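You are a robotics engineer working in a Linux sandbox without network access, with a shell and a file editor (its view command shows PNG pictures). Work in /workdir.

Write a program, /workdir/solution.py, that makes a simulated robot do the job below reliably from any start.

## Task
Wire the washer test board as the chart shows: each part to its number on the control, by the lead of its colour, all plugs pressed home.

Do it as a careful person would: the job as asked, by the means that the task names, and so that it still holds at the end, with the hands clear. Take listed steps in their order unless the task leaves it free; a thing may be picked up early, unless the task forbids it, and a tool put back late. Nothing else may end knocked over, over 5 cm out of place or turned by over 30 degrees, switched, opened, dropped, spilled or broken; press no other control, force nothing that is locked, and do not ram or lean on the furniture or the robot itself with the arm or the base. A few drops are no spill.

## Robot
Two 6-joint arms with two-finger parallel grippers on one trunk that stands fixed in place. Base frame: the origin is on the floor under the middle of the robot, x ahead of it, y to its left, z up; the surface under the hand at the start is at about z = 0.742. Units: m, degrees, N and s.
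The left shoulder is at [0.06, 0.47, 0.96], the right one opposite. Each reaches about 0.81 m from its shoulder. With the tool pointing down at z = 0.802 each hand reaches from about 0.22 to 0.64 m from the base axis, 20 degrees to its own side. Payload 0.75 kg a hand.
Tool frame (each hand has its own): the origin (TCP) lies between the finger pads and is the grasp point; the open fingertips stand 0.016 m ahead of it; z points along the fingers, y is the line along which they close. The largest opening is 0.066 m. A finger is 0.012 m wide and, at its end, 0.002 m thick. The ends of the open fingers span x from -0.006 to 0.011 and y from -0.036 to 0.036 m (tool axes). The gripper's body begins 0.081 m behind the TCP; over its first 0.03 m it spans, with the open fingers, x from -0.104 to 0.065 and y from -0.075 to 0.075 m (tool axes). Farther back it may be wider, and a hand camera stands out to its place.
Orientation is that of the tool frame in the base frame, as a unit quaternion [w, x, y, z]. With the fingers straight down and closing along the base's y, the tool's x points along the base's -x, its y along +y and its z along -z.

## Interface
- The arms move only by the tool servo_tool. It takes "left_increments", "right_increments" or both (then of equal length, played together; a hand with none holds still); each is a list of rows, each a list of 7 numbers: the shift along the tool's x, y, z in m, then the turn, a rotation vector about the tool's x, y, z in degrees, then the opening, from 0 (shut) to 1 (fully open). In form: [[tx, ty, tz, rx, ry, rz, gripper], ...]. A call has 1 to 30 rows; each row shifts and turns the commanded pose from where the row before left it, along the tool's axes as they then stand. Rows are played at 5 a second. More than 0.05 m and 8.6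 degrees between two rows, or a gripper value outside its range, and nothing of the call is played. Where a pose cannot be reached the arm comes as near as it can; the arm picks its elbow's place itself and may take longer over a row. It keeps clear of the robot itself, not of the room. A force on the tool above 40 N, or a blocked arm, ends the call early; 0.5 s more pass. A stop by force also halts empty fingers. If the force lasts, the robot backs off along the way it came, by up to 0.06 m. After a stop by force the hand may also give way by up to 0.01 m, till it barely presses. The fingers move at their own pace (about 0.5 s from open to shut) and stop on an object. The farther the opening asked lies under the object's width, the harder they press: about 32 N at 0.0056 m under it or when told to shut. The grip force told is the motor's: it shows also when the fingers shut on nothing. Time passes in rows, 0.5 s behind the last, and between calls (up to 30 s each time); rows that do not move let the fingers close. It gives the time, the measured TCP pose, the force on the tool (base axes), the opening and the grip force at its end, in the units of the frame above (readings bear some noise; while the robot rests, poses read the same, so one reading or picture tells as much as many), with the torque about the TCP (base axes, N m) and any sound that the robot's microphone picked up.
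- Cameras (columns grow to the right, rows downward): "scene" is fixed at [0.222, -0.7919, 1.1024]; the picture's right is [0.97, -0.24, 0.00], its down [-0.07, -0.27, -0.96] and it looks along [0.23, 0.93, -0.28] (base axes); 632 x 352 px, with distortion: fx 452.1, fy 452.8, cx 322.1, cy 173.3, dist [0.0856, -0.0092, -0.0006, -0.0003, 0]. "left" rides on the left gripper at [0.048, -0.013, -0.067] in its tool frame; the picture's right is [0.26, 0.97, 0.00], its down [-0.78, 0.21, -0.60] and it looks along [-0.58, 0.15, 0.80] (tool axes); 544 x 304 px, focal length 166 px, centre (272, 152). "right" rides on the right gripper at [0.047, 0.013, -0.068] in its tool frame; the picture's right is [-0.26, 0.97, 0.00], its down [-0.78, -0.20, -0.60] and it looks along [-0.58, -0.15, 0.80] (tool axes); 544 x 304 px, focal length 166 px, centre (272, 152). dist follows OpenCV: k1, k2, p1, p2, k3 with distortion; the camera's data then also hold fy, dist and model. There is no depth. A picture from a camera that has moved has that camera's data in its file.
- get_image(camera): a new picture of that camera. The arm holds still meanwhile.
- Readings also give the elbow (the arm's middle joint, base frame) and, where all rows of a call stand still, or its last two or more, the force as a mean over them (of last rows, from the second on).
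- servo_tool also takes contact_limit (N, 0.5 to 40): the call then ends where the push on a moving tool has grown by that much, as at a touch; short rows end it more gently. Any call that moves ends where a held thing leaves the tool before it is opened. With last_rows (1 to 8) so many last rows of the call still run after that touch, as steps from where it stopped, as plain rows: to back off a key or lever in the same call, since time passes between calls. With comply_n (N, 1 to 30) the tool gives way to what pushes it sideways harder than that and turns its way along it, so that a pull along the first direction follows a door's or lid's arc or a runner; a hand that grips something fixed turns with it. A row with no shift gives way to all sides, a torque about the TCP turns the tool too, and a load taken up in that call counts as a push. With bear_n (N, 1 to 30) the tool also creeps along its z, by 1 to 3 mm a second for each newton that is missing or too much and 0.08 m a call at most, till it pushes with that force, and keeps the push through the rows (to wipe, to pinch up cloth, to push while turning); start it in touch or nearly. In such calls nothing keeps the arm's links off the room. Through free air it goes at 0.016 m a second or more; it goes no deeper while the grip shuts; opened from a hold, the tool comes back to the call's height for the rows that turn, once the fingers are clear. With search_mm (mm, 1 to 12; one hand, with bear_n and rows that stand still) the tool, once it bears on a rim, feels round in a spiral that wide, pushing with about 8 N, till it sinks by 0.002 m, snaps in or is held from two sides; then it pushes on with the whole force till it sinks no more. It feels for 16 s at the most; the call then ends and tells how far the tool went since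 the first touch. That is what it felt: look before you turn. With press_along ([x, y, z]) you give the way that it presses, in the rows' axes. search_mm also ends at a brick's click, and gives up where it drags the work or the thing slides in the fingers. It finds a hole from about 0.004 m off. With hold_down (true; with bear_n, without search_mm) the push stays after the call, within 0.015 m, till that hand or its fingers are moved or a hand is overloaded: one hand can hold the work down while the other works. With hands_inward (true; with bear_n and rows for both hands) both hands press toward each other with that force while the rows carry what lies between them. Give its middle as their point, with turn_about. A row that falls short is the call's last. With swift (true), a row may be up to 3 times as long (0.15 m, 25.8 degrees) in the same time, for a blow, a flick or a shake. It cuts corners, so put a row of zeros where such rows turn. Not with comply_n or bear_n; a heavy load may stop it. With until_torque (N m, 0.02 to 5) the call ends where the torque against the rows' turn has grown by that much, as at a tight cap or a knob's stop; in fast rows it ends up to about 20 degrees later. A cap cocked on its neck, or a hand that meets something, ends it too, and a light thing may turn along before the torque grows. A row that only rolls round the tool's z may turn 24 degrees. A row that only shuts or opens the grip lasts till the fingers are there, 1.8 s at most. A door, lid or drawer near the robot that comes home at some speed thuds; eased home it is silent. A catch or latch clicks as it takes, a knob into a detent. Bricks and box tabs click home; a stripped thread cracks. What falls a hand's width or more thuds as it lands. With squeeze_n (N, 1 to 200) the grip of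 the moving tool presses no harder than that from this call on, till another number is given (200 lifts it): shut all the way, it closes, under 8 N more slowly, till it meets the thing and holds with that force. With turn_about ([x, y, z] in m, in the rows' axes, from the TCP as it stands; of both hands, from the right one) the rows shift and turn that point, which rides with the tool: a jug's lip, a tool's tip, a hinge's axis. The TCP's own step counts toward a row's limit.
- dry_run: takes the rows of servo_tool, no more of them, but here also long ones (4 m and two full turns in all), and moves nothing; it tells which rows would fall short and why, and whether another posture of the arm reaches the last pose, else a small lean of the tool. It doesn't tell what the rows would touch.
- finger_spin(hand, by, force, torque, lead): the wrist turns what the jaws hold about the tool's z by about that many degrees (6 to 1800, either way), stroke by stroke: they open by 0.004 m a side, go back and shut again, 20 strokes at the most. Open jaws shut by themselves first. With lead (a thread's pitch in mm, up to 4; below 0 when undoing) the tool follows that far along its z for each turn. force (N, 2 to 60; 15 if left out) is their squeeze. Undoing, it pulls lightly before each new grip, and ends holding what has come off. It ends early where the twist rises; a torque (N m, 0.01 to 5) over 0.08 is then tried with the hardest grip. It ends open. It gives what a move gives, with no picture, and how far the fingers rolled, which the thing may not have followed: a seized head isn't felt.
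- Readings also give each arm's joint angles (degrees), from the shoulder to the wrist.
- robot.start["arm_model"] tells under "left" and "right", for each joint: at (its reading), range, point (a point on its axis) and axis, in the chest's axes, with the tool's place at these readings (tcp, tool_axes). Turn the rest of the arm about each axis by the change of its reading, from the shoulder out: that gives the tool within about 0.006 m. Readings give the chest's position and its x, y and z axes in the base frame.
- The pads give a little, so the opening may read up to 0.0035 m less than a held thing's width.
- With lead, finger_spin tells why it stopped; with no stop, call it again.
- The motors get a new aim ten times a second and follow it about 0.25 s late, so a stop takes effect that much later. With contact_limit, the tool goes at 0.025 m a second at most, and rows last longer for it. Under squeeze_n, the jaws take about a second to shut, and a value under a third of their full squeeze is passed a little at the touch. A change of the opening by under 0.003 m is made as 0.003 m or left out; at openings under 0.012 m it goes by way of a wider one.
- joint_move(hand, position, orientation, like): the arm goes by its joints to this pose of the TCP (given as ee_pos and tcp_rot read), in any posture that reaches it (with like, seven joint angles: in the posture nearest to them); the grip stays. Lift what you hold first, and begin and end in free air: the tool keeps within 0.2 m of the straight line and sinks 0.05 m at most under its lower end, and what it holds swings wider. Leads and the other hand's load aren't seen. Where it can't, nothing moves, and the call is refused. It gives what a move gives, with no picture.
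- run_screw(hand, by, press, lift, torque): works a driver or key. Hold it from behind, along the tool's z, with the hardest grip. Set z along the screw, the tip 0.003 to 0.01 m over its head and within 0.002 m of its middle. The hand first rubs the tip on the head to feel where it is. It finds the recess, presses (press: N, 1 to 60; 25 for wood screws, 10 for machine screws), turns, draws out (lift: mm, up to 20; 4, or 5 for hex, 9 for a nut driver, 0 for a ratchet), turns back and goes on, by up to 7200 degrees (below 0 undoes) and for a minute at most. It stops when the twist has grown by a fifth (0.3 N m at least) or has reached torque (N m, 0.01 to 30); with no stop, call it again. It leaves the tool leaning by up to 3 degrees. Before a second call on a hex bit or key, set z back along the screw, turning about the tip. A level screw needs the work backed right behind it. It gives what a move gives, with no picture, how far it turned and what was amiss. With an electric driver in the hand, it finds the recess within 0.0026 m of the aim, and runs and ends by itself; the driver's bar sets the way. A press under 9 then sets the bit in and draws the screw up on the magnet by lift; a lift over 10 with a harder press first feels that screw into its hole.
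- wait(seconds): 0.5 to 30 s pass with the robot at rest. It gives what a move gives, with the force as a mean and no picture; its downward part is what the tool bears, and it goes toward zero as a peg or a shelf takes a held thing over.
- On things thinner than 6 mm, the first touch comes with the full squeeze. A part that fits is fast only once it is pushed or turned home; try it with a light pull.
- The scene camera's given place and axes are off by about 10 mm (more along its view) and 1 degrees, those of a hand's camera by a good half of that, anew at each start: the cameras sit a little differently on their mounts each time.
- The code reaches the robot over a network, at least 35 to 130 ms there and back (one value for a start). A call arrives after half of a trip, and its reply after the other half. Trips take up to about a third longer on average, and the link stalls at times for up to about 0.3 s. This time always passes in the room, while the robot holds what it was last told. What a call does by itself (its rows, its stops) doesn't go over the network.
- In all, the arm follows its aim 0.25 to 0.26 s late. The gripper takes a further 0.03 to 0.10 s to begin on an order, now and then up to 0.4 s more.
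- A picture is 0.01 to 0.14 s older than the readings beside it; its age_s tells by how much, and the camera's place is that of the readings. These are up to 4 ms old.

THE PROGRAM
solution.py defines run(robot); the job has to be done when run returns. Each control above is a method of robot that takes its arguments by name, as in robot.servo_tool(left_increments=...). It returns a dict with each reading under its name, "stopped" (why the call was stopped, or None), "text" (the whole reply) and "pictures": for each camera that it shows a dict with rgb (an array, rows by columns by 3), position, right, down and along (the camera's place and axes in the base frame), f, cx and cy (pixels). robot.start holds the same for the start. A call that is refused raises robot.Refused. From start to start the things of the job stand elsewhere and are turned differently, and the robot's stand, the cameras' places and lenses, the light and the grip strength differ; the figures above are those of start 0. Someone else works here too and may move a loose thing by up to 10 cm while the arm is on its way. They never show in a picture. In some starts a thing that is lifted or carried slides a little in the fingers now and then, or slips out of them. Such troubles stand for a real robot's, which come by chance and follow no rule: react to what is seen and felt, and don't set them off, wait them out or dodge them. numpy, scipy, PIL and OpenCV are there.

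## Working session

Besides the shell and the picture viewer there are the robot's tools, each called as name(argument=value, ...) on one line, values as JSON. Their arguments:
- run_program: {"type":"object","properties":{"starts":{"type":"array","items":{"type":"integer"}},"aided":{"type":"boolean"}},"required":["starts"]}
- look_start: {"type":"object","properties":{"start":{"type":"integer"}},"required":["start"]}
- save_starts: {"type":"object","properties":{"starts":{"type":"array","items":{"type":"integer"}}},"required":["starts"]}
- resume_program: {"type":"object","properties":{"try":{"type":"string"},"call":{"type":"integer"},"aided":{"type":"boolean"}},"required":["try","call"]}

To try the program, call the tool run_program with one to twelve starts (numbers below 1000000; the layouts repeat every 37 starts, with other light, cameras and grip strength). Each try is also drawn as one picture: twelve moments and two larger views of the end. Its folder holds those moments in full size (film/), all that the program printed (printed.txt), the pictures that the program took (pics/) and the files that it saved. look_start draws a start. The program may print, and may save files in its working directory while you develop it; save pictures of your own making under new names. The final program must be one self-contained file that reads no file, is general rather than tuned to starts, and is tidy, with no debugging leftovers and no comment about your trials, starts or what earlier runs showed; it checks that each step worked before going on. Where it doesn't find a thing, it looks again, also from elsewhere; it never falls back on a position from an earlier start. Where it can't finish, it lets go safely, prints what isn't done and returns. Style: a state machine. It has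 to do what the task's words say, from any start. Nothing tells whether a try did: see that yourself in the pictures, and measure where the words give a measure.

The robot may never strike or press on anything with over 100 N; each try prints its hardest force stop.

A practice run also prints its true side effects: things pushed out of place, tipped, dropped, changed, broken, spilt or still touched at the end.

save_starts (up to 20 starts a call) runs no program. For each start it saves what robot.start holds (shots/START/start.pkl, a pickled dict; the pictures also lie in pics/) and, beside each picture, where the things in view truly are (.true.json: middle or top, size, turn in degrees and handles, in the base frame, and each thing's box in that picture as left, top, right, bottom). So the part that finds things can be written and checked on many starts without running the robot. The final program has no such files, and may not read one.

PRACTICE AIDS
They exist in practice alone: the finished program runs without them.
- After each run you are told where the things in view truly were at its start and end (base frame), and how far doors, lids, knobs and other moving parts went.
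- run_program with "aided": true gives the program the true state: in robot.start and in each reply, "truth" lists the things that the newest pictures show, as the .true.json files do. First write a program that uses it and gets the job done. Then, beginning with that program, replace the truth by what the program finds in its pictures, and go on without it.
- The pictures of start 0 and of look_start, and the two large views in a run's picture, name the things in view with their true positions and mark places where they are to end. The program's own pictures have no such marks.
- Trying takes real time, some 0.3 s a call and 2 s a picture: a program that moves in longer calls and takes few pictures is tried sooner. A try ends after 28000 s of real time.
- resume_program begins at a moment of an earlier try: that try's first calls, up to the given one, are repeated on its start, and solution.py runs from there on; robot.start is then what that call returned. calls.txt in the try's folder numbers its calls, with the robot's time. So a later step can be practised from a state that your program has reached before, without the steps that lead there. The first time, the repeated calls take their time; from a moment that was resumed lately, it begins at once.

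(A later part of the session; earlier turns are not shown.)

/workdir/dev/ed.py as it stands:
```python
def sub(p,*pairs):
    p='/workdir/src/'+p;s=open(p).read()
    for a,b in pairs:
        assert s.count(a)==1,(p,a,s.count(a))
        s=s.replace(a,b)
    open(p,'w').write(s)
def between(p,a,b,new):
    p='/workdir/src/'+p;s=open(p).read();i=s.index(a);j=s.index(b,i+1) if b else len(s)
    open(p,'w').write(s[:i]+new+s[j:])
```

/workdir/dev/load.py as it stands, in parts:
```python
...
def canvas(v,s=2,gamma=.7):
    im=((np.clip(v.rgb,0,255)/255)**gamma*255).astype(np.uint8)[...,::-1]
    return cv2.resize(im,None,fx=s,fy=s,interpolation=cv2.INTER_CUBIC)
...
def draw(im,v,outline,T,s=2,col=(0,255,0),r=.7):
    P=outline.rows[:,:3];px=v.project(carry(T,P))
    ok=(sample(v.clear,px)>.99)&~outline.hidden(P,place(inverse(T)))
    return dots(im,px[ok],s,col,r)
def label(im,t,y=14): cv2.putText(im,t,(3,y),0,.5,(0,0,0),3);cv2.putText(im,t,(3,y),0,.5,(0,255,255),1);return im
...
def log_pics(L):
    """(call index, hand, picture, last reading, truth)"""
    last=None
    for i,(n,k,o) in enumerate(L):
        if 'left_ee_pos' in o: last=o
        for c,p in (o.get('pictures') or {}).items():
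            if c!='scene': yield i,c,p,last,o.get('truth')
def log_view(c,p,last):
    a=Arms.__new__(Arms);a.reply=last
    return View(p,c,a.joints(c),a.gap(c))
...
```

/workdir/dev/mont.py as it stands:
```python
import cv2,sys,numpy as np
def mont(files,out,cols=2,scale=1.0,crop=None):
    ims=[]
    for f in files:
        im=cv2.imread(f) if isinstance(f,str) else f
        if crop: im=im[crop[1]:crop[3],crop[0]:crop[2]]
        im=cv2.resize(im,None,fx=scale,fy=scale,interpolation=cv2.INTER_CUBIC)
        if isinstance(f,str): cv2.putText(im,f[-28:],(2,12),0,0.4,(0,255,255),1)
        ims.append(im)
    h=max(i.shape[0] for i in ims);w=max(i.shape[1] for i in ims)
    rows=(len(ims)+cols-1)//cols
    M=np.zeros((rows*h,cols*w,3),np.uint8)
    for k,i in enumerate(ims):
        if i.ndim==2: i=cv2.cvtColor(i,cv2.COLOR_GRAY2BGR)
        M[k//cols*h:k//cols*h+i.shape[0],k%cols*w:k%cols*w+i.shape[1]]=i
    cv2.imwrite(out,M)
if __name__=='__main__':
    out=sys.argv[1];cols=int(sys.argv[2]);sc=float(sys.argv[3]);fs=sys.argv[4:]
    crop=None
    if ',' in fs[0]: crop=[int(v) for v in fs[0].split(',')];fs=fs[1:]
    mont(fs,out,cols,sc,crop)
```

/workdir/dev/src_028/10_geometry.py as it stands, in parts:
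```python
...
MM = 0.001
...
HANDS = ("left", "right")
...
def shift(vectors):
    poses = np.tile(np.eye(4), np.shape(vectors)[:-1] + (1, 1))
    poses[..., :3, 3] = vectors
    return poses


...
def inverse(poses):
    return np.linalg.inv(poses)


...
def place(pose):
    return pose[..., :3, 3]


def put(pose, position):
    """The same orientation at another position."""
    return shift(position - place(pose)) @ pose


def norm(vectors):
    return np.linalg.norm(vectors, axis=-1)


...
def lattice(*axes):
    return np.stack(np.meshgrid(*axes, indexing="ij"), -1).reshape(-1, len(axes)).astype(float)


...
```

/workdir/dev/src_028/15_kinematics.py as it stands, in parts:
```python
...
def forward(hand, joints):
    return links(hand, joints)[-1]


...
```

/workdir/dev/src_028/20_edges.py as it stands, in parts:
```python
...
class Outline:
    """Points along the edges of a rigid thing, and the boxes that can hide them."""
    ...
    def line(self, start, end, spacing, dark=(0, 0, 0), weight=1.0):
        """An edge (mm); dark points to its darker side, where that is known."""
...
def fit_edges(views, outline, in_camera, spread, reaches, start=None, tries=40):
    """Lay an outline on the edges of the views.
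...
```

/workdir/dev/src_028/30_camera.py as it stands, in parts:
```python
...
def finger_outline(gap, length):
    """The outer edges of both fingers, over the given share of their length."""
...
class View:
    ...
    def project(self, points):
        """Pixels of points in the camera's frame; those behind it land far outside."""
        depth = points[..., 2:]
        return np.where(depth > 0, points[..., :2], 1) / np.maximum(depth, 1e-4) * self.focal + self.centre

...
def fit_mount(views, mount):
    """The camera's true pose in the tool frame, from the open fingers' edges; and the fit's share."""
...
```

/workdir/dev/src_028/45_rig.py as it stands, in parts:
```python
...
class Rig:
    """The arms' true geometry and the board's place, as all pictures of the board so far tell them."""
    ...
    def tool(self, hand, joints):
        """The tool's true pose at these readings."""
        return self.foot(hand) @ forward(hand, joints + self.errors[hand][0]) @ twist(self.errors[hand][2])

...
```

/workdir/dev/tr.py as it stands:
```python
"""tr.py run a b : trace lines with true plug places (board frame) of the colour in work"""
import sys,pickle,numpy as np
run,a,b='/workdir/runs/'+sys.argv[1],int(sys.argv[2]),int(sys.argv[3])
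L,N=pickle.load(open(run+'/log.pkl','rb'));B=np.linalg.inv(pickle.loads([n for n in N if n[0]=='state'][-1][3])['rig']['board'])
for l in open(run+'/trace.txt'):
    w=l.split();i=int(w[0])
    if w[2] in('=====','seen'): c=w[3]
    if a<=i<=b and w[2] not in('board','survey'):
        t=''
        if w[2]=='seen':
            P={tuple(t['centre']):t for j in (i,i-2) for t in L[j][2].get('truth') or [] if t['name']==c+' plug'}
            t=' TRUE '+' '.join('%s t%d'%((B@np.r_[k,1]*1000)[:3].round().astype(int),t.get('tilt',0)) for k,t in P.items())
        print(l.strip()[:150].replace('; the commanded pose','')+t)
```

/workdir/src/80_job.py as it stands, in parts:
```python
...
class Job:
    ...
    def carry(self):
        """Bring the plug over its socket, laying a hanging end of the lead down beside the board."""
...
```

```bash
cd /workdir && cat > dev/calls.py <<'E'
"""calls.py run hand a b : tool pose (program's board frame), force, gap per call"""
exec(open('/workdir/dev/load.py').read())
run,h=sys.argv[1:3]
L,N=pickle.load(open(f'/workdir/runs/{run}/log.pkl','rb'))
for i in range(int(sys.argv[3]),int(sys.argv[4])+1):
    n,k,o=L[i]
    if h+'_increments' not in k: continue
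    rig=Rig();vars(rig).update(pickle.loads([n for n in N if n[0]=='state' and n[2]<=i][-1][3])['rig'])
    j=np.delete(o[h+'_joint angles'],2);T=inverse(rig.board)@rig.tool(h,j)
    print(i,len(k[h+'_increments']),(place(T)*1000).round(1),'z',T[:3,2].round(2),'F',np.round(o[h+'_contact_force']),'gap %.1f/%.0f'%(o[h+'_finger_gap']*1000,k[h+'_increments'][-1][6]*66),j.round(),(o['stopped'] or '')[:17],*[l for l in o['text'].splitlines() if 'heard' in l])
E
python3 dev/calls.py 033_start109 left 211 220; python3 dev/calls.py 033_start91 left 197 224; python3 dev/tr.py 033_start91 197 224 | cut -c1-150
```

```text
211 9 [-101.6  256.4   35. ] z [ 0.18  0.36 -0.92] F [0. 1. 3.] gap 43.9/44 [ 51.  23. 113. -27.  58. -46.] 
213 2 [-93.3 270.8  -5.8] z [ 0.18  0.38 -0.91] F [ 1. -1.  2.] gap 43.9/44 [ 49.  29. 114. -31.  52. -43.] 
215 2 [-90.3 274.7 -17.1] z [ 0.13  0.41 -0.9 ] F [-4.  3.  5.] gap 27.6/28 [ 48.  32. 112. -29.  54. -47.] 
216 2 [-89.4 274.4 -18.4] z [ 0.14  0.41 -0.9 ] F [-8. -4. 28.] gap 26.7/28 [ 48.  32. 112. -30.  53. -47.] 
217 1 [-89.3 274.5 -17.7] z [ 0.14  0.41 -0.9 ] F [-1.  0.  4.] gap 27.8/28 [ 48.  32. 112. -30.  53. -47.] stopped in row 1 
218 2 [-89.5 274.8 -17.6] z [ 0.14  0.41 -0.9 ] F [-1. -2.  4.] gap 31.5/32 [ 48.  32. 112. -30.  54. -47.] 
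219 4 [-100.   241.9   52.8] z [ 0.14  0.41 -0.9 ] F [-1.  0. -3.] gap 32.0/32 [ 52.  24. 107. -25.  66. -50.] 
220 18 [-135.1  386.3  239.8] z [-0.   -0.01 -1.  ] F [ 3. -1.  1.] gap 32.0/32 [ 20. -19. 118.  -1.  82.  17.] 
198 2 [-108.6  227.7   -3.7] z [ 0.04  0.4  -0.92] F [ 0. -1.  2.] gap 43.8/44 [ 55.  40.  90. -21.  68. -37.] 
200 1 [-110.5  235.2  -20.1] z [ 0.03  0.42 -0.91] F [-2.  2.  2.] gap 26.9/27 [ 54.  42.  91. -22.  67. -37.] 
201 1 [-109.9  235.9  -23.9] z [ 0.03  0.42 -0.91] F [-2. -2. 16.] gap 27.5/27 [ 54.  43.  91. -22.  67. -37.] 
202 1 [-109.4  235.8  -23.4] z [ 0.04  0.41 -0.91] F [-4. -1. 24.] gap 28.2/27 [ 54.  42.  91. -22.  66. -36.] 
203 2 [-110.7  236.   -23.8] z [ 0.04  0.42 -0.91] F [-1. -1.  4.] gap 26.9/27 [ 54.  42.  91. -22.  66. -36.] stopped in row 2 
204 2 [-109.5  235.5  -23.5] z [ 0.04  0.42 -0.91] F [-0. -2.  1.] gap 32.0/32 [ 54.  42.  91. -22.  66. -36.] 
205 6 [-112.6  204.4   45.7] z [ 0.04  0.42 -0.91] F [ 0.  0. -4.] gap 32.0/32 [ 57.  38.  84. -20.  78. -38.] 
206 16 [-184.6  432.5  236.4] z [ 0.01 -0.02 -1.  ] F [ 5. -2.  2.] gap 32.0/32 [ 20. -20. 120.  -1.  81.  15.] 
207 11 [-46.8 277.9 124.6] z [-0.23 -0.12 -0.97] F [-6.  3. -1.] gap 65.9/66 [ 31.  27.  83.  10.  80. -46.] 
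209 6 [-109.8  309.6  123.4] z [ 0.15 -0.31 -0.94] F [ 4. -3. -1.] gap 65.9/66 [ 30.   2. 123.  18.  42. -58.] 
211 7 [-123.9  238.7  125.8] z [ 0.23  0.11 -0.97] F [-2.  5. -0.] gap 65.9/66 [ 54.  12. 107. -19.  59. -12.] 
213 7 [-68.5 214.6  37. ] z [ 0.06  0.33 -0.94] F [-2.  1.  1.] gap 43.8/44 [ 52.  39.  82. -19.  72. -44.] 
215 2 [-60.3 233.6  -4.2] z [ 0.05  0.28 -0.96] F [-0. -1.  2.] gap 43.8/44 [ 48.  41.  86. -18.  63. -44.] 
217 1 [-62.  236.7 -17.5] z [ 0.04  0.31 -0.95] F [-4.  6.  2.] gap 26.9/27 [ 48.  43.  86. -19.  64. -43.] 
218 2 [-61.4 236.8 -23.1] z [ 0.05  0.31 -0.95] F [ 0. -4. 14.] gap 27.5/27 [ 48.  44.  86. -19.  63. -43.] 
219 1 [-61.3 236.9 -23.3] z [ 0.05  0.31 -0.95] F [-3. -1. 19.] gap 27.8/27 [ 48.  44.  86. -20.  62. -43.] 
220 1 [-60.7 236.6 -23. ] z [ 0.05  0.31 -0.95] F [-12.   8.  36.] gap 28.2/27 [ 48.  44.  86. -20.  63. -43.] 
221 2 [-64.8 236.6 -23.5] z [ 0.03  0.32 -0.95] F [ 0. -2.  3.] gap 19.8/0 [ 49.  44.  86. -19.  64. -43.] stopped in row 1 
222 2 [-64.3 236.2 -23.1] z [ 0.03  0.32 -0.95] F [ 2. -1.  1.] gap 31.7/32 [ 49.  44.  86. -19.  64. -43.] 
223 2 [-69.3 223.5  18.9] z [ 0.03  0.32 -0.95] F [ 0.  0. -3.] gap 32.0/32 [ 50.  40.  83. -18.  70. -44.] 
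224 8 [-22.7 277.  125. ] z [-0.24 -0.11 -0.96] F [-0. -1. -4.] gap 65.9/66 [ 30.  32.  75.  10.  84. -47.] 
197 t323 pick left 0.768 0.0835 [-109 258 -38] [57 -1.7 -1.5] [-150 -0.0 100]
199 t324 pick left 0.775 0.0718 [-109 259 -37] [57 -1.3 -2.3] [-150 -0.0 100]
203 t328 STOP stopped in row 2 (left hand): the force on the tool passed its limit at 40 N (the readings are from after the stop) 
203 t328 MISHAP pick stopped in row 2 (left hand): the force on the tool passed its limit at 40 N (the readings are from after the stop); the commande
206 t335 ===== blue (134.7, -52) right
212 t342 seen blue [-60 257 -39 79] [-108 258 -39 71] [-107 259 -38 32] [-60 256 -40 41] [-110 259 -37 24] TRUE [-114  259  -38] t90 [-65 259 -38] t90
214 t346 pick left 0.803 0.147 [-61 257 -38] [57 -2.9 -1.6] [-143 -0.0 110]
216 t347 pick left 0.795 0.202 [-61 258 -37] [57 -2.2 -3.3] [-143 -0.0 110]
220 t352 blocked [0.7 -3.5 6.3]
221 t353 STOP stopped in row 1 (left hand): the force on the tool passed its limit at 50 N (the readings are from after the stop) 
221 t353 shut left 19.8 [15.7 -1.5 19.8] -105 -0.34
223 t355 ===== blue (134.7, -52) right
```

```bash
cd /workdir && cat src/30_camera.py | grep -v '^$'; python3 - <<'E'
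exec(open('/workdir/dev/load.py').read())
import glob
for d in sorted(glob.glob('/workdir/runs/033_*')+glob.glob('/workdir/runs/029_*')):
    L,N=pickle.load(open(d+'/log.pkl','rb'));r=pickle.loads([n for n in N if n[0]=='state'][-1][3])['rig']
    T=open(d+'/trace.txt').read().splitlines()
    print(d[14:],[(place(r['mount'][h])*1000).round(1) for h in HANDS],[l.split()[4] for l in T if ' mount ' in l],sum(' shut ' in l and float(l.split()[4])>18.5 for l in T))
E
```

```text
# ---------------------------------------------------------------- hand cameras
# Convex pieces of one finger: tool x, distance from the gripping face, tool z (mm).
FINGER_PIECES = [
    [(8.5, 0, 16.8), (-0.5, -0.5, 15.5), (8.5, 2, 16), (-25, 6, -50), (-24, 7, -56), (20, 4.5, -38),
     (20, 25.5, -38), (-25, 25.5, -50), (19.5, 7, -57)],
    [(x, y, z) for x, z in ((19.5, -37), (24.2, -41.9), (26.4, -44.6), (27.5, -47.1), (27.6, -50.3),
                            (26.3, -53.2), (24.2, -55.6), (19.5, -57.5)) for y in (5.5, 26)],
    [(x, y, z) for x in (19.5, -19) for y in (7, 26) for z in (-56, -74)],
]
def finger_outline(gap, length):
    """The outer edges of both fingers, over the given share of their length."""
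    outline = Outline()
    for side in (1, -1):
        for start, end, dark in (((8.5, 1.7, 16), (17.9, 21.1, -30), -X),
                                 ((-0.5, -0.3, 15.2), (-22, 5.7, -42), side * Y)):
            start, end = ((np.array(point) + Y * gap / MM / 2) * [1, side, 1] for point in (start, end))
            outline.line(start, start + (end - start) * length, 1.5, dark)
    return outline
def picture_pose(picture):
    pose = shift(picture["position"])
    axes = np.array([picture["right"], picture["down"], picture["along"]]).T
    pose[:3, :3] = Rotation.from_matrix(axes).as_matrix()
    return pose
class View:
    """One picture of a hand camera, with the state of its arm."""
    def __init__(self, picture, hand, joints, gap):
        self.hand, self.joints, self.gap = hand, joints, gap
        self.focal = picture["f"]
        self.centre = np.array([picture["cx"], picture["cy"]]) - 0.5
        self.rgb = cv2.GaussianBlur(np.asarray(picture["rgb"], np.float32), (0, 0), 0.6)
        self.clear = np.pad(np.ones(np.array(self.rgb.shape[:2]) - 6, np.float32), 3)
        self.pose = self.told_pose = picture_pose(picture)
        logs = np.log(self.rgb + 8)
        self.light = logs.mean(-1)
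        self.chroma = logs[..., ::2] - logs[..., 1:2]
        self.chroma -= self.grey_point()
        self.maps = {}
    def grey_point(self):
        """The colour cast: the commonest nearly neutral chroma."""
        chroma = self.chroma[::4, ::4][self.light[::4, ::4] > 4]
        grey = np.zeros(2, np.float32)
        for width in (0.15, 0.12, 0.1, 0.08, 0.08):
            weights = np.exp(-0.5 * (norm(chroma - grey) / width) ** 2)
            grey = weights @ chroma / (weights.sum() + 1)
        return grey
    def project(self, points):
        """Pixels of points in the camera's frame; those behind it land far outside."""
        depth = points[..., 2:]
        return np.where(depth > 0, points[..., :2], 1) / np.maximum(depth, 1e-4) * self.focal + self.centre
    def pixels(self, points):
        return self.project(carry(inverse(self.pose), points))
    def rays(self, pixels):
        flat = (pixels - self.centre) / self.focal
        return unit(np.c_[flat, np.ones(len(flat))]) @ self.pose[:3, :3].T
    def mask_fingers(self, mount):
        covered = np.zeros(self.clear.shape, np.uint8)
        for piece in FINGER_PIECES:
            for side in (1, -1):
                points = carry(inverse(mount), (np.array(piece) * MM + Y * self.gap / 2) * [1, side, 1])
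                points[:, 2] = np.maximum(points[:, 2], MM)
                cv2.fillConvexPoly(covered, cv2.convexHull(self.project(points).round().astype(np.int32)), 1)
        self.clear *= 1 - cv2.dilate(covered, np.ones((5, 5), np.uint8))
def fit_mount(views, mount):
    """The camera's true pose in the tool frame, from the open fingers' edges; and the fit's share."""
    spread = np.diag([5 * MM] * 3 + [0.5 * DEG] * 3)
    def in_camera(_, values):
        return inverse(mount @ twist(values))
    tips = fit_edges(views, finger_outline(views[0].gap, 0.5), in_camera, spread, (30, 8), tries=100)
    fit = fit_edges(views, finger_outline(views[0].gap, 1), in_camera, spread, (6, 3), tips.values)
    return mount @ twist(fit.values), fit.share
029_start43 [array([ 47.9, -15.2, -69.6]), array([ 44.4,  13.6, -56.8])] ['0.86', '0.922'] 1
029_start47 [array([ 50.2, -16.1, -71.2]), array([ 52.9,  11.2, -68.4])] ['0.934', '0.937'] 0
029_start54 [array([ 40.5,  -7.9, -66.3]), array([ 47.6,  16.6, -62. ])] ['0.892', '0.923'] 0
029_start57 [array([ 45.3, -16.6, -67.2]), array([ 51.1,  17.4, -65.7])] ['0.922', '0.912'] 1
029_start59 [array([ 42.3, -14.2, -64.6]), array([ 54.6,  18.8, -76. ])] ['0.927', '0.933'] 3
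029_start64 [array([ 54.9, -14.4, -67.4]), array([ 47.5,  17.7, -68.9])] ['0.895', '0.901'] 1
029_start73 [array([ 55.9, -10.5, -70.6]), array([ 42.6,  17.4, -63.7])] ['0.932', '0.888'] 1
033_start101 [array([ 37.7, -10.5, -64. ]), array([ 41.8,  13.3, -62.8])] ['0.901', '0.893', '0.888'] 2
033_start107 [array([ 46. , -10.8, -60.6]), array([ 52.6,  15.8, -76.3])] ['0.929', '0.902'] 4
033_start109 [array([ 43.9, -13.5, -66.1]), array([ 38.7,   6.6, -61.5])] ['0.879', '0.868'] 4
033_start75 [array([ 44.5, -15.7, -69.6]), array([ 47.1,   8.7, -64. ])] ['0.877', '0.918'] 1
033_start80 [array([ 55.6, -19.7, -72. ]), array([ 47.1,  15.8, -71.1])] ['0.923', '0.91'] 3
033_start91 [array([ 39.6, -12.3, -59.8]), array([ 52.4,  15.1, -68.1])] ['0.87', '0.955'] 11
033_start94 [array([ 44. , -12.5, -67.1]), array([ 42.5,   9.7, -65. ])] ['0.869', '0.915'] 0
033_start96 [array([ 47.9,  -9.8, -66.2]), array([ 45.7,  12.8, -74.5])] ['0.949', '0.908'] 5
```

```bash
cd /workdir && cat dev/load.py | head -50; cat src/20_edges.py | grep -v '^$'
```

```text
"""dev helper: exec all src files into this namespace, plus drawing helpers"""
import glob,pickle,sys,time,json,os
sys.path.insert(0,'/workdir/dev')
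for _f in sorted(glob.glob('/workdir/src/*.py')):
    exec(compile(open(_f).read(),_f,'exec'))
from mont import mont
np.set_printoptions(suppress=True,linewidth=220,precision=3)
def read_pose(d,h):
    q=d[h+'_tcp_rot'];T=shift(d[h+'_ee_pos']);T[:3,:3]=Rotation.from_quat([q[1],q[2],q[3],q[0]]).as_matrix();return T
def canvas(v,s=2,gamma=.7):
    im=((np.clip(v.rgb,0,255)/255)**gamma*255).astype(np.uint8)[...,::-1]
    return cv2.resize(im,None,fx=s,fy=s,interpolation=cv2.INTER_CUBIC)
def dots(im,px,s=2,col=(0,255,0),r=1):
    for p in px:
        if abs(p).max()<3000: cv2.circle(im,(int(round(((p[0]+.5)*s-.5)*4)),int(round(((p[1]+.5)*s-.5)*4))),int(r*4),col,-1,cv2.LINE_AA,2)
    return im
def draw(im,v,outline,T,s=2,col=(0,255,0),r=.7):
    P=outline.rows[:,:3];px=v.project(carry(T,P))
    ok=(sample(v.clear,px)>.99)&~outline.hidden(P,place(inverse(T)))
    return dots(im,px[ok],s,col,r)
def label(im,t,y=14): cv2.putText(im,t,(3,y),0,.5,(0,0,0),3);cv2.putText(im,t,(3,y),0,.5,(0,255,255),1);return im
def load_log(run):
    L,N=pickle.load(open(f'{run}/log.pkl','rb'))
    for n,k,o in L:
        for p in (o.get('pictures') or {}).values(): p['rgb']=cv2.imdecode(p['rgb'],1)
    return L,N
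def log_pics(L):
    """(call index, hand, picture, last reading, truth)"""
    last=None
    for i,(n,k,o) in enumerate(L):
        if 'left_ee_pos' in o: last=o
        for c,p in (o.get('pictures') or {}).items():
            if c!='scene': yield i,c,p,last,o.get('truth')
def log_view(c,p,last):
    a=Arms.__new__(Arms);a.reply=last
    return View(p,c,a.joints(c),a.gap(c))
def dataset(s):
    """calibrated views and true plugs of a collector run"""
    if s in (0,3,4,6,21,35):
        L,N=load_log(f'runs/018_start{s}');rig=Rig();rig.mount,rig.errors,rig.sightings,rig.board=N[0]
    else:
        L,N=load_log(f'runs/017_start{s}');rig=Rig();rig.mount,_,obs=pickle.load(open('dev/calib1.pkl','rb'))[s]
        for x in obs: rig.sightings[x[1]].append((x[2],x[3],np.linalg.cholesky(np.linalg.inv(np.linalg.inv(x[4])*4+np.diag([.4*MM]*3+[.1*DEG]*3)**2)).T))
        x=obs[1];rig.board=forward(x[1],x[2])@rig.mount[x[1]]@x[3];rig.adjust()
    V=[];T={}
    for i,c,p,last,tr in log_pics(L):
        v=log_view(c,p,last);v.mask_fingers(rig.mount[c]);v.pose=rig.tool(c,v.joints)@rig.mount[c];v.i=i;V.append(v)
        for t in tr or []:
            if 'plug' in t['name']: T[t['name'].split()[0],tuple(np.round(t['centre'],2))]=shift(t['centre'])@turn(Z,t['yaw']+90)@turn(Y,90)@shift(-.0005*Z)
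    return rig,V,[(k[0],P) for k,P in T.items()]
# ---------------------------------------------------------------- fitting models to pictures
def sample(image, pixels):
    """The image at pixel positions (... x 2), interpolated; zero outside it."""
    grid = np.clip(pixels, -9, 9999).astype(np.float32).reshape(-1, pixels.shape[-2], 2)
    values = cv2.remap(image, grid, None, cv2.INTER_LINEAR)
    return values.reshape(pixels.shape[:-1] + image.shape[2:])
class Outline:
    """Points along the edges of a rigid thing, and the boxes that can hide them."""
    def __init__(self):
        self.rows = np.zeros((0, 10))
        self.solids = np.zeros((0, 2, 3))
    def line(self, start, end, spacing, dark=(0, 0, 0), weight=1.0):
        """An edge (mm); dark points to its darker side, where that is known."""
        start, end = np.array(start, float), np.array(end, float)
        count = max(1, round(norm(end - start) / spacing))
        step = (end - start) / count
        rows = [np.r_[(start + (i + 0.5) * step) * MM, step * MM, np.array(dark) * MM, weight]
                for i in range(count)]
        self.rows = np.vstack([self.rows, rows])
    def patch(self, xs, ys, z, spacing, darkness=0, weight=1.0):
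        """A level rectangle that is darker (1) or lighter (-1) than its ground."""
        for i, inward in ((0, darkness), (1, -darkness)):
            self.line((xs[i], ys[0], z), (xs[i], ys[1], z), spacing, inward * X, weight)
            self.line((xs[0], ys[i], z), (xs[1], ys[i], z), spacing, inward * Y, weight)
    def solid(self, xs, ys, zs):
        corners = np.array([xs, ys, zs], float).T + [[0.05], [-0.05]]
        self.solids = np.vstack([self.solids, [corners * MM]])
    def box(self, xs, ys, zs, spacing, weight=1.0):
        for z in zs:
            self.patch(xs, ys, z, spacing, weight=weight)
        for x, y in lattice(xs, ys):
            self.line((x, y, zs[0]), (x, y, zs[1]), spacing, weight=weight)
        self.solid(xs, ys, zs)
    def hidden(self, points, eye):
        """Which points lie behind one of the solids, seen from the eye."""
        rays = (eye - points + 1e-9)[:, None, None]
        spans = (self.solids[None] - points[:, None, None]) / rays
        enter, leave = spans.min(2).max(-1), spans.max(2).min(-1)
        return ((enter < leave) & (leave > 0) & (enter < 1)).any(1)
def find_edges(view, pixels, normals, darker, reach, keep=4):
    """Offsets and strengths of the sharpest edges across each pixel."""
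    steps = np.arange(-reach - 1, reach + 1.1, 0.5)
    track = pixels[:, None] + steps[:, None] * normals[:, None]
    aside = (normals[:, ::-1] * [1, -1])[:, None]
    profile = sum(sample(view.rgb, track + k * aside) for k in (-1, 0, 1)) / 3
    slope = profile[:, 2:] - profile[:, :-2]
    size = norm(slope)
    before, peak, after = size[:, :-2], size[:, 1:-1], size[:, 2:]
    contrast = norm(slope[:, 1:-1] / (profile[:, 2:-2] + 25))
    strength = contrast ** 2 / (contrast ** 2 + 0.1 ** 2)
    strength *= (peak > before) & (peak >= after) & (sample(view.clear, track[:, 2:-2]) > 0.99)
    strength *= slope[:, 1:-1].sum(-1) * darker[:, None] <= 0
    offset = steps[2:-2] + 0.25 * (after - before) / np.maximum(2 * peak - before - after, 1e-6)
    best = np.argsort(-strength, 1)[:, :keep]
    return np.clip(np.take_along_axis(offset, best, 1), -99, 99), np.take_along_axis(strength, best, 1)
def edge_terms(view, outline, poses, reach):
    """Edge candidates for the visible outline at poses[0], and how it moves with the other poses."""
    points = outline.rows[:, :3]
    pixels = view.project(carry(poses[0], points))
    shown = (sample(view.clear, pixels) > 0.99) & ~outline.hidden(points, place(inverse(poses[0])))
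    if not shown.any():
        return None
    rows, points, pixels = outline.rows[shown], points[shown], pixels[shown]
    along = view.project(carry(poses[0], points + rows[:, 3:6] * 0.1)) - pixels
    normals = unit(along[:, ::-1] * [1, -1])
    darkward = view.project(carry(poses[0], points + rows[:, 6:9] * 0.1)) - pixels
    darker = np.sign((darkward * normals).sum(1).round(6))
    moves = ((view.project(carry(poses[1:], points)) - pixels) * normals).sum(-1).T
    weights = rows[:, 9] * np.minimum(1, 4 * norm(along))
    return (moves, weights, *find_edges(view, pixels, normals, darker, reach))
class Fit:
    """Parameters of a model, the share of its edges that were met, and what those tell."""
    def __init__(self, values, share=0.0, met=0.0, information=None):
        self.values, self.share, self.met, self.information = values, share, met, information
def fit_edges(views, outline, in_camera, spread, reaches, start=None, tries=40):
    """Lay an outline on the edges of the views.
    in_camera(view, values) gives the model's poses in the camera for rows of parameters, which are
    expected about zero with the covariance spread @ spread.T.
    """
    count = spread.shape[1]
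    state = np.zeros(count) if start is None else np.linalg.lstsq(spread, start, rcond=None)[0]
    random = np.random.default_rng(0)
    for reach in reaches:
        nudged = (state + np.vstack([np.zeros(count), np.eye(count) * 0.01])) @ spread.T
        terms = [edge_terms(view, outline, in_camera(view, nudged), reach) for view in views]
        terms = [term for term in terms if term]
        if not terms:
            return Fit(spread @ state)
        moves, weights, offsets, strengths = (np.concatenate(part) for part in zip(*terms))
        moves = moves / 0.01
        steps = random.normal(size=(tries, count)) * np.linspace(0, 1.5, tries)[:, None]
        steps /= np.maximum(1, np.abs(steps @ moves.T).mean(1) * 2 / reach)[:, None]
        for blur in np.r_[np.geomspace(max(1, reach / 4), 0.7, 8), 0.7, 0.7]:
            misses = offsets - (steps @ moves.T)[..., None]
            votes = strengths * np.exp(-0.5 * np.minimum((misses / blur) ** 2, 60))
            belief = votes * (0.5 * weights / blur ** 2 / (votes.sum(-1) + 0.2))[..., None]
            information = (moves.T * belief.sum(-1)[:, None]) @ moves
            pull = (belief * misses).sum(-1) @ moves - (state + steps)
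            steps += np.linalg.solve(information + np.eye(count), pull[..., None])[..., 0]
        met = votes.max(-1) @ weights
        best = np.argmax(met - 0.5 * norm(state + steps) ** 2)
        state, tries = state + steps[best], max(4, tries // 4)
    scale = np.linalg.pinv(spread)
    return Fit(spread @ state, met[best] / weights.sum(), met[best], scale.T @ information[best] @ scale)
def climb(score, starts, spread, rounds=6, brood=60):
    """Random hill climbing from each row of starts; gives the rows and scores, best first."""
    random = np.random.default_rng(0)
    rows = np.arange(len(starts))
    for size in np.geomspace(1, 0.25, rounds):
        steps = random.normal(size=(len(starts), brood, len(spread))) * spread * size
        steps[:, 0] = 0
        trials = starts[:, None] + steps
        scores = score(trials.reshape(-1, len(spread))).reshape(-1, brood)
        starts = trials[rows, scores.argmax(1)]
    order = np.argsort(-scores.max(1))
    return starts[order], scores.max(1)[order]
```

```bash
cd /workdir && cat > dev/mountpic.py <<'E'
exec(open('/workdir/dev/load.py').read())
ims=[]
for a in sys.argv[1:]:
    run,h=a.split(':')
    L,N=pickle.load(open(f'runs/{run}/log.pkl','rb'));r=pickle.loads([n for n in N if n[0]=='state'][-1][3])['rig']
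    P=[(c,p,last) for i,c,p,last,_ in log_pics(L[:50]) if c==h and i>0][1]
    P[1]['rgb']=cv2.imdecode(P[1]['rgb'],1);v=log_view(*P);s=4
    im=canvas(v,s,.55);draw(im,v,finger_outline(v.gap,1),inverse(r['mount'][h]),s,(0,255,255),.9)
    for sd in (-1,1):
        c=v.project(carry(inverse(r['mount'][h]),np.array([[4,sd*36,8]])*MM))[0].astype(int)
        ims.append(label(im[(c[1]-30)*s:(c[1]+50)*s,(c[0]-40)*s:(c[0]+40)*s].copy(),a[9:]))
mont(ims,'view/a.png',4)
E
python3 dev/mountpic.py 033_start91:left 033_start91:right 033_start94:left 033_start109:right 029_start47:left 033_start96:left
```

```text
(no output)
```

View /workdir/view/a.png

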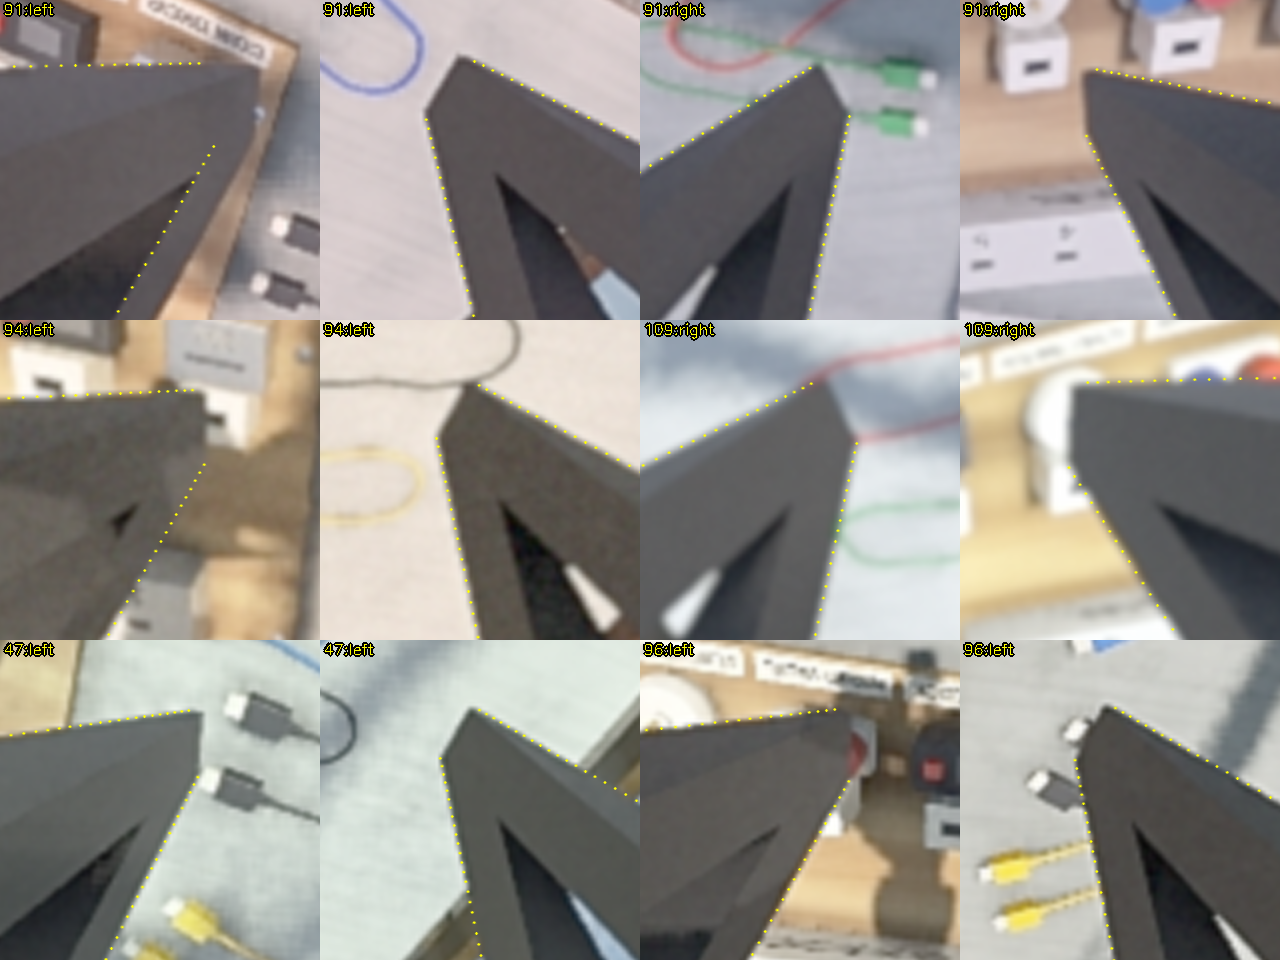

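```bash
cd /workdir && cat > dev/mkmounts.py <<'E'
exec(open('/workdir/dev/load.py').read())
D=pickle.load(open('dev/mounts.pkl','rb')) if os.path.exists('dev/mounts.pkl') else {}
for d in sorted(glob.glob('runs/0[2-9]*')):
    if (d[5:],'left') in D or not os.path.exists(d+'/log.pkl'): continue
    L,N=pickle.load(open(d+'/log.pkl','rb'))
    S=[n for n in N if n[0]=='state']
    if not S or S[0][1]!='survey' or len(S)<2: continue
    r=pickle.loads(S[1][3])['rig']
    for h in HANDS:
        D[d[5:],h]=([(c,p,{k:v for k,v in last.items() if k not in('pictures','truth')}) for i,c,p,last,_ in log_pics(L[:S[1][2]]) if c==h and i>0],r['mount'][h])
pickle.dump(D,open('dev/mounts.pkl','wb'));print(len(D))
E
python3 dev/mkmounts.py; python3 - <<'E'
exec(open('dev/ed.py').read())
between('30_camera.py','def finger_outline(','def picture_pose','''def finger_outline(gap, length):
    """The ends of both fingers, and their outer edges over the given share of their length."""
    outline = Outline()
    for side in (1, -1):
        for start, end, share, dark in (((8.5, 1.7, 16), (17.9, 21.1, -30), length, -X),
                                        ((-0.5, -0.3, 15.2), (-22, 5.7, -42), length, side * Y),
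                                        ((-0.5, -0.3, 15.5), (8.5, 0, 16.8), 1, -Z)):
            start, end = ((np.array(point) + Y * gap / MM / 2) * [1, side, 1] for point in (start, end))
            outline.line(start, start + (end - start) * share, 1.5, dark)
    return outline


''')
E
cat > dev/t_mount.py <<'E'
exec(open('/workdir/dev/load.py').read())
D=pickle.load(open('dev/mounts.pkl','rb'));R=[]
for (run,h),(P,m) in D.items():
    V=[log_view(c,dict(p,rgb=cv2.imdecode(p['rgb'],1)),l) for c,p,l in P]
    told=inverse(forward(h,V[0].joints))@V[0].told_pose
    F=[fit_mount(V[a:a+3],told) for a in (0,3,6)]
    e=np.array([(place(f[0])-place(m))/MM for f in F]);R.append(e)
    if np.abs(e).max()>.9 or min(f[1] for f in F)<.8: print(run,h,*e.round(1),*['%.2f'%f[1] for f in F])
R=np.array(R);print(np.median(R,(0,1)),np.median(R.std(1),0))
E
python3 dev/t_mount.py
```

```text
66
028_start41 left [-0.  -0.   0.2] [-0.1 -0.1  0.3] [-0.1 -0.2  0.4] 0.88 0.89 0.79
033_start91 left [ 1.5 -4.5 -6.4] [ 1.5 -4.5 -6.3] [ 1.5 -4.6 -6.3] 0.88 0.92 0.90
[-0.04  -0.023  0.249] [0.018 0.045 0.038]
```

```bash
cd /workdir && cat > dev/t_mount2.py <<'E'
exec(open('/workdir/dev/load.py').read())
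D=pickle.load(open('dev/mounts.pkl','rb'));rs=np.random.RandomState(0);n=bad=0;O=[];S=[];t=time.time()
for (run,h),(P,m) in D.items():
    V=[log_view(c,dict(p,rgb=cv2.imdecode(p['rgb'],1)),l) for c,p,l in P[:3]]
    told=inverse(forward(h,V[0].joints))@V[0].told_pose
    m,s=fit_mount(V,told);O.append(place(m-told)/MM);S.append(s)
    for k in range(6):
        d=rs.randn(3)*5*MM;f,sh=fit_mount(V,shift(d)@put(told,place(m)));n+=1
        if norm(place(f-m))>MM: bad+=1;print(run,h,(d/MM).round(),(place(f-m)/MM).round(1),'%.2f %.2f'%(sh,s))
print(bad,n,np.std(O,0),np.abs(O).max(0),np.percentile(S,[0,10,50]),time.time()-t)
E
python3 dev/t_mount2.py
```

```text
020_start1 left [-9. 10. -3.] [-3.1  1.9  6.1] 0.67 0.86
022_start21 left [ -6. -13.   3.] [-4.9 -5.3 12.6] 0.80 0.89
022_start8 right [1. 8. 9.] [-6.2  4.9 14.4] 0.81 0.90
028_start37 right [ -2. -11.   1.] [-2.4 -5.6  8.2] 0.80 0.88
028_start38 left [-11.   1. -10.] [ -3.1  -1.8 -14.7] 0.46 0.83
028_start38 left [9. 5. 7.] [-1.8  4.5  7. ] 0.79 0.83
028_start39 right [-12.   4. -11.] [ -2.7  -0.3 -21.3] 0.44 0.90
028_start70 left [ -2. -15.   3.] [  3.1 -14.1  -4.3] 0.40 0.82
028_start72 left [ 6. -8.  3.] [-5.5 -5.  14. ] 0.83 0.87
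029_start47 left [ -3. -14.  11.] [-6.2 -5.  14.3] 0.83 0.90
029_start54 left [-3. -5. 12.] [-4.2 -4.5 12.6] 0.78 0.84
029_start73 right [-8. 13. -2.] [-10.1   2.  -10.4] 0.26 0.87
033_start91 right [-7. 13.  9.] [-6.3  5.8 13.5] 0.77 0.94
13 396 [4.651 3.569 5.061] [ 9.306  8.456 12.274] [0.822 0.847 0.887] 33.52546739578247
```

```bash
cd /workdir && python3 - <<'E'
exec(open('dev/ed.py').read())
sub('30_camera.py',('''    tips = fit_edges(views, finger_outline(views[0].gap, 0.5), in_camera, spread, (30, 8), tries=100)
    fit = fit_edges(views, finger_outline(views[0].gap, 1), in_camera, spread, (6, 3), tips.values)
''','''    tips, whole = (finger_outline(views[0].gap, length) for length in (0.5, 1))
    starts = lattice(*[(-8, 0, 8)] * 3, [0], [0], [0]) * MM
    rough = (fit_edges(views, tips, in_camera, spread, (20, 8), start).values for start in starts)
    fit = max((fit_edges(views, whole, in_camera, spread, (6, 3), start) for start in rough), key=lambda fit: fit.share)
'''))
E
sed -i 's/range(6)/range(3)/; s/\*5\*MM/*6*MM/' dev/t_mount2.py; python3 dev/t_mount2.py
```

```text
0 198 [4.652 3.567 5.061] [ 9.304  8.438 12.268] [0.823 0.849 0.888] 328.20683693885803
```

```bash
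cd /workdir; ls; wc -l src/*; ls runs | tail -20
```

```text
dev
pics
runs
shots
solution.py
src
start0
view
   93 src/10_geometry.py
   67 src/15_kinematics.py
  139 src/20_edges.py
   92 src/30_camera.py
   85 src/40_board.py
   55 src/45_rig.py
  153 src/50_arms.py
  159 src/60_plugs.py
  184 src/70_planner.py
  522 src/80_job.py
 1549 total
029_start64
029_start73
030_start47
031_start54
032_start59
033_start101
033_start107
033_start109
033_start75
033_start80
033_start91
033_start94
033_start96
034_start80
035_start80
036_start80
037_start80
038_start59
039_start80
040_start80
```

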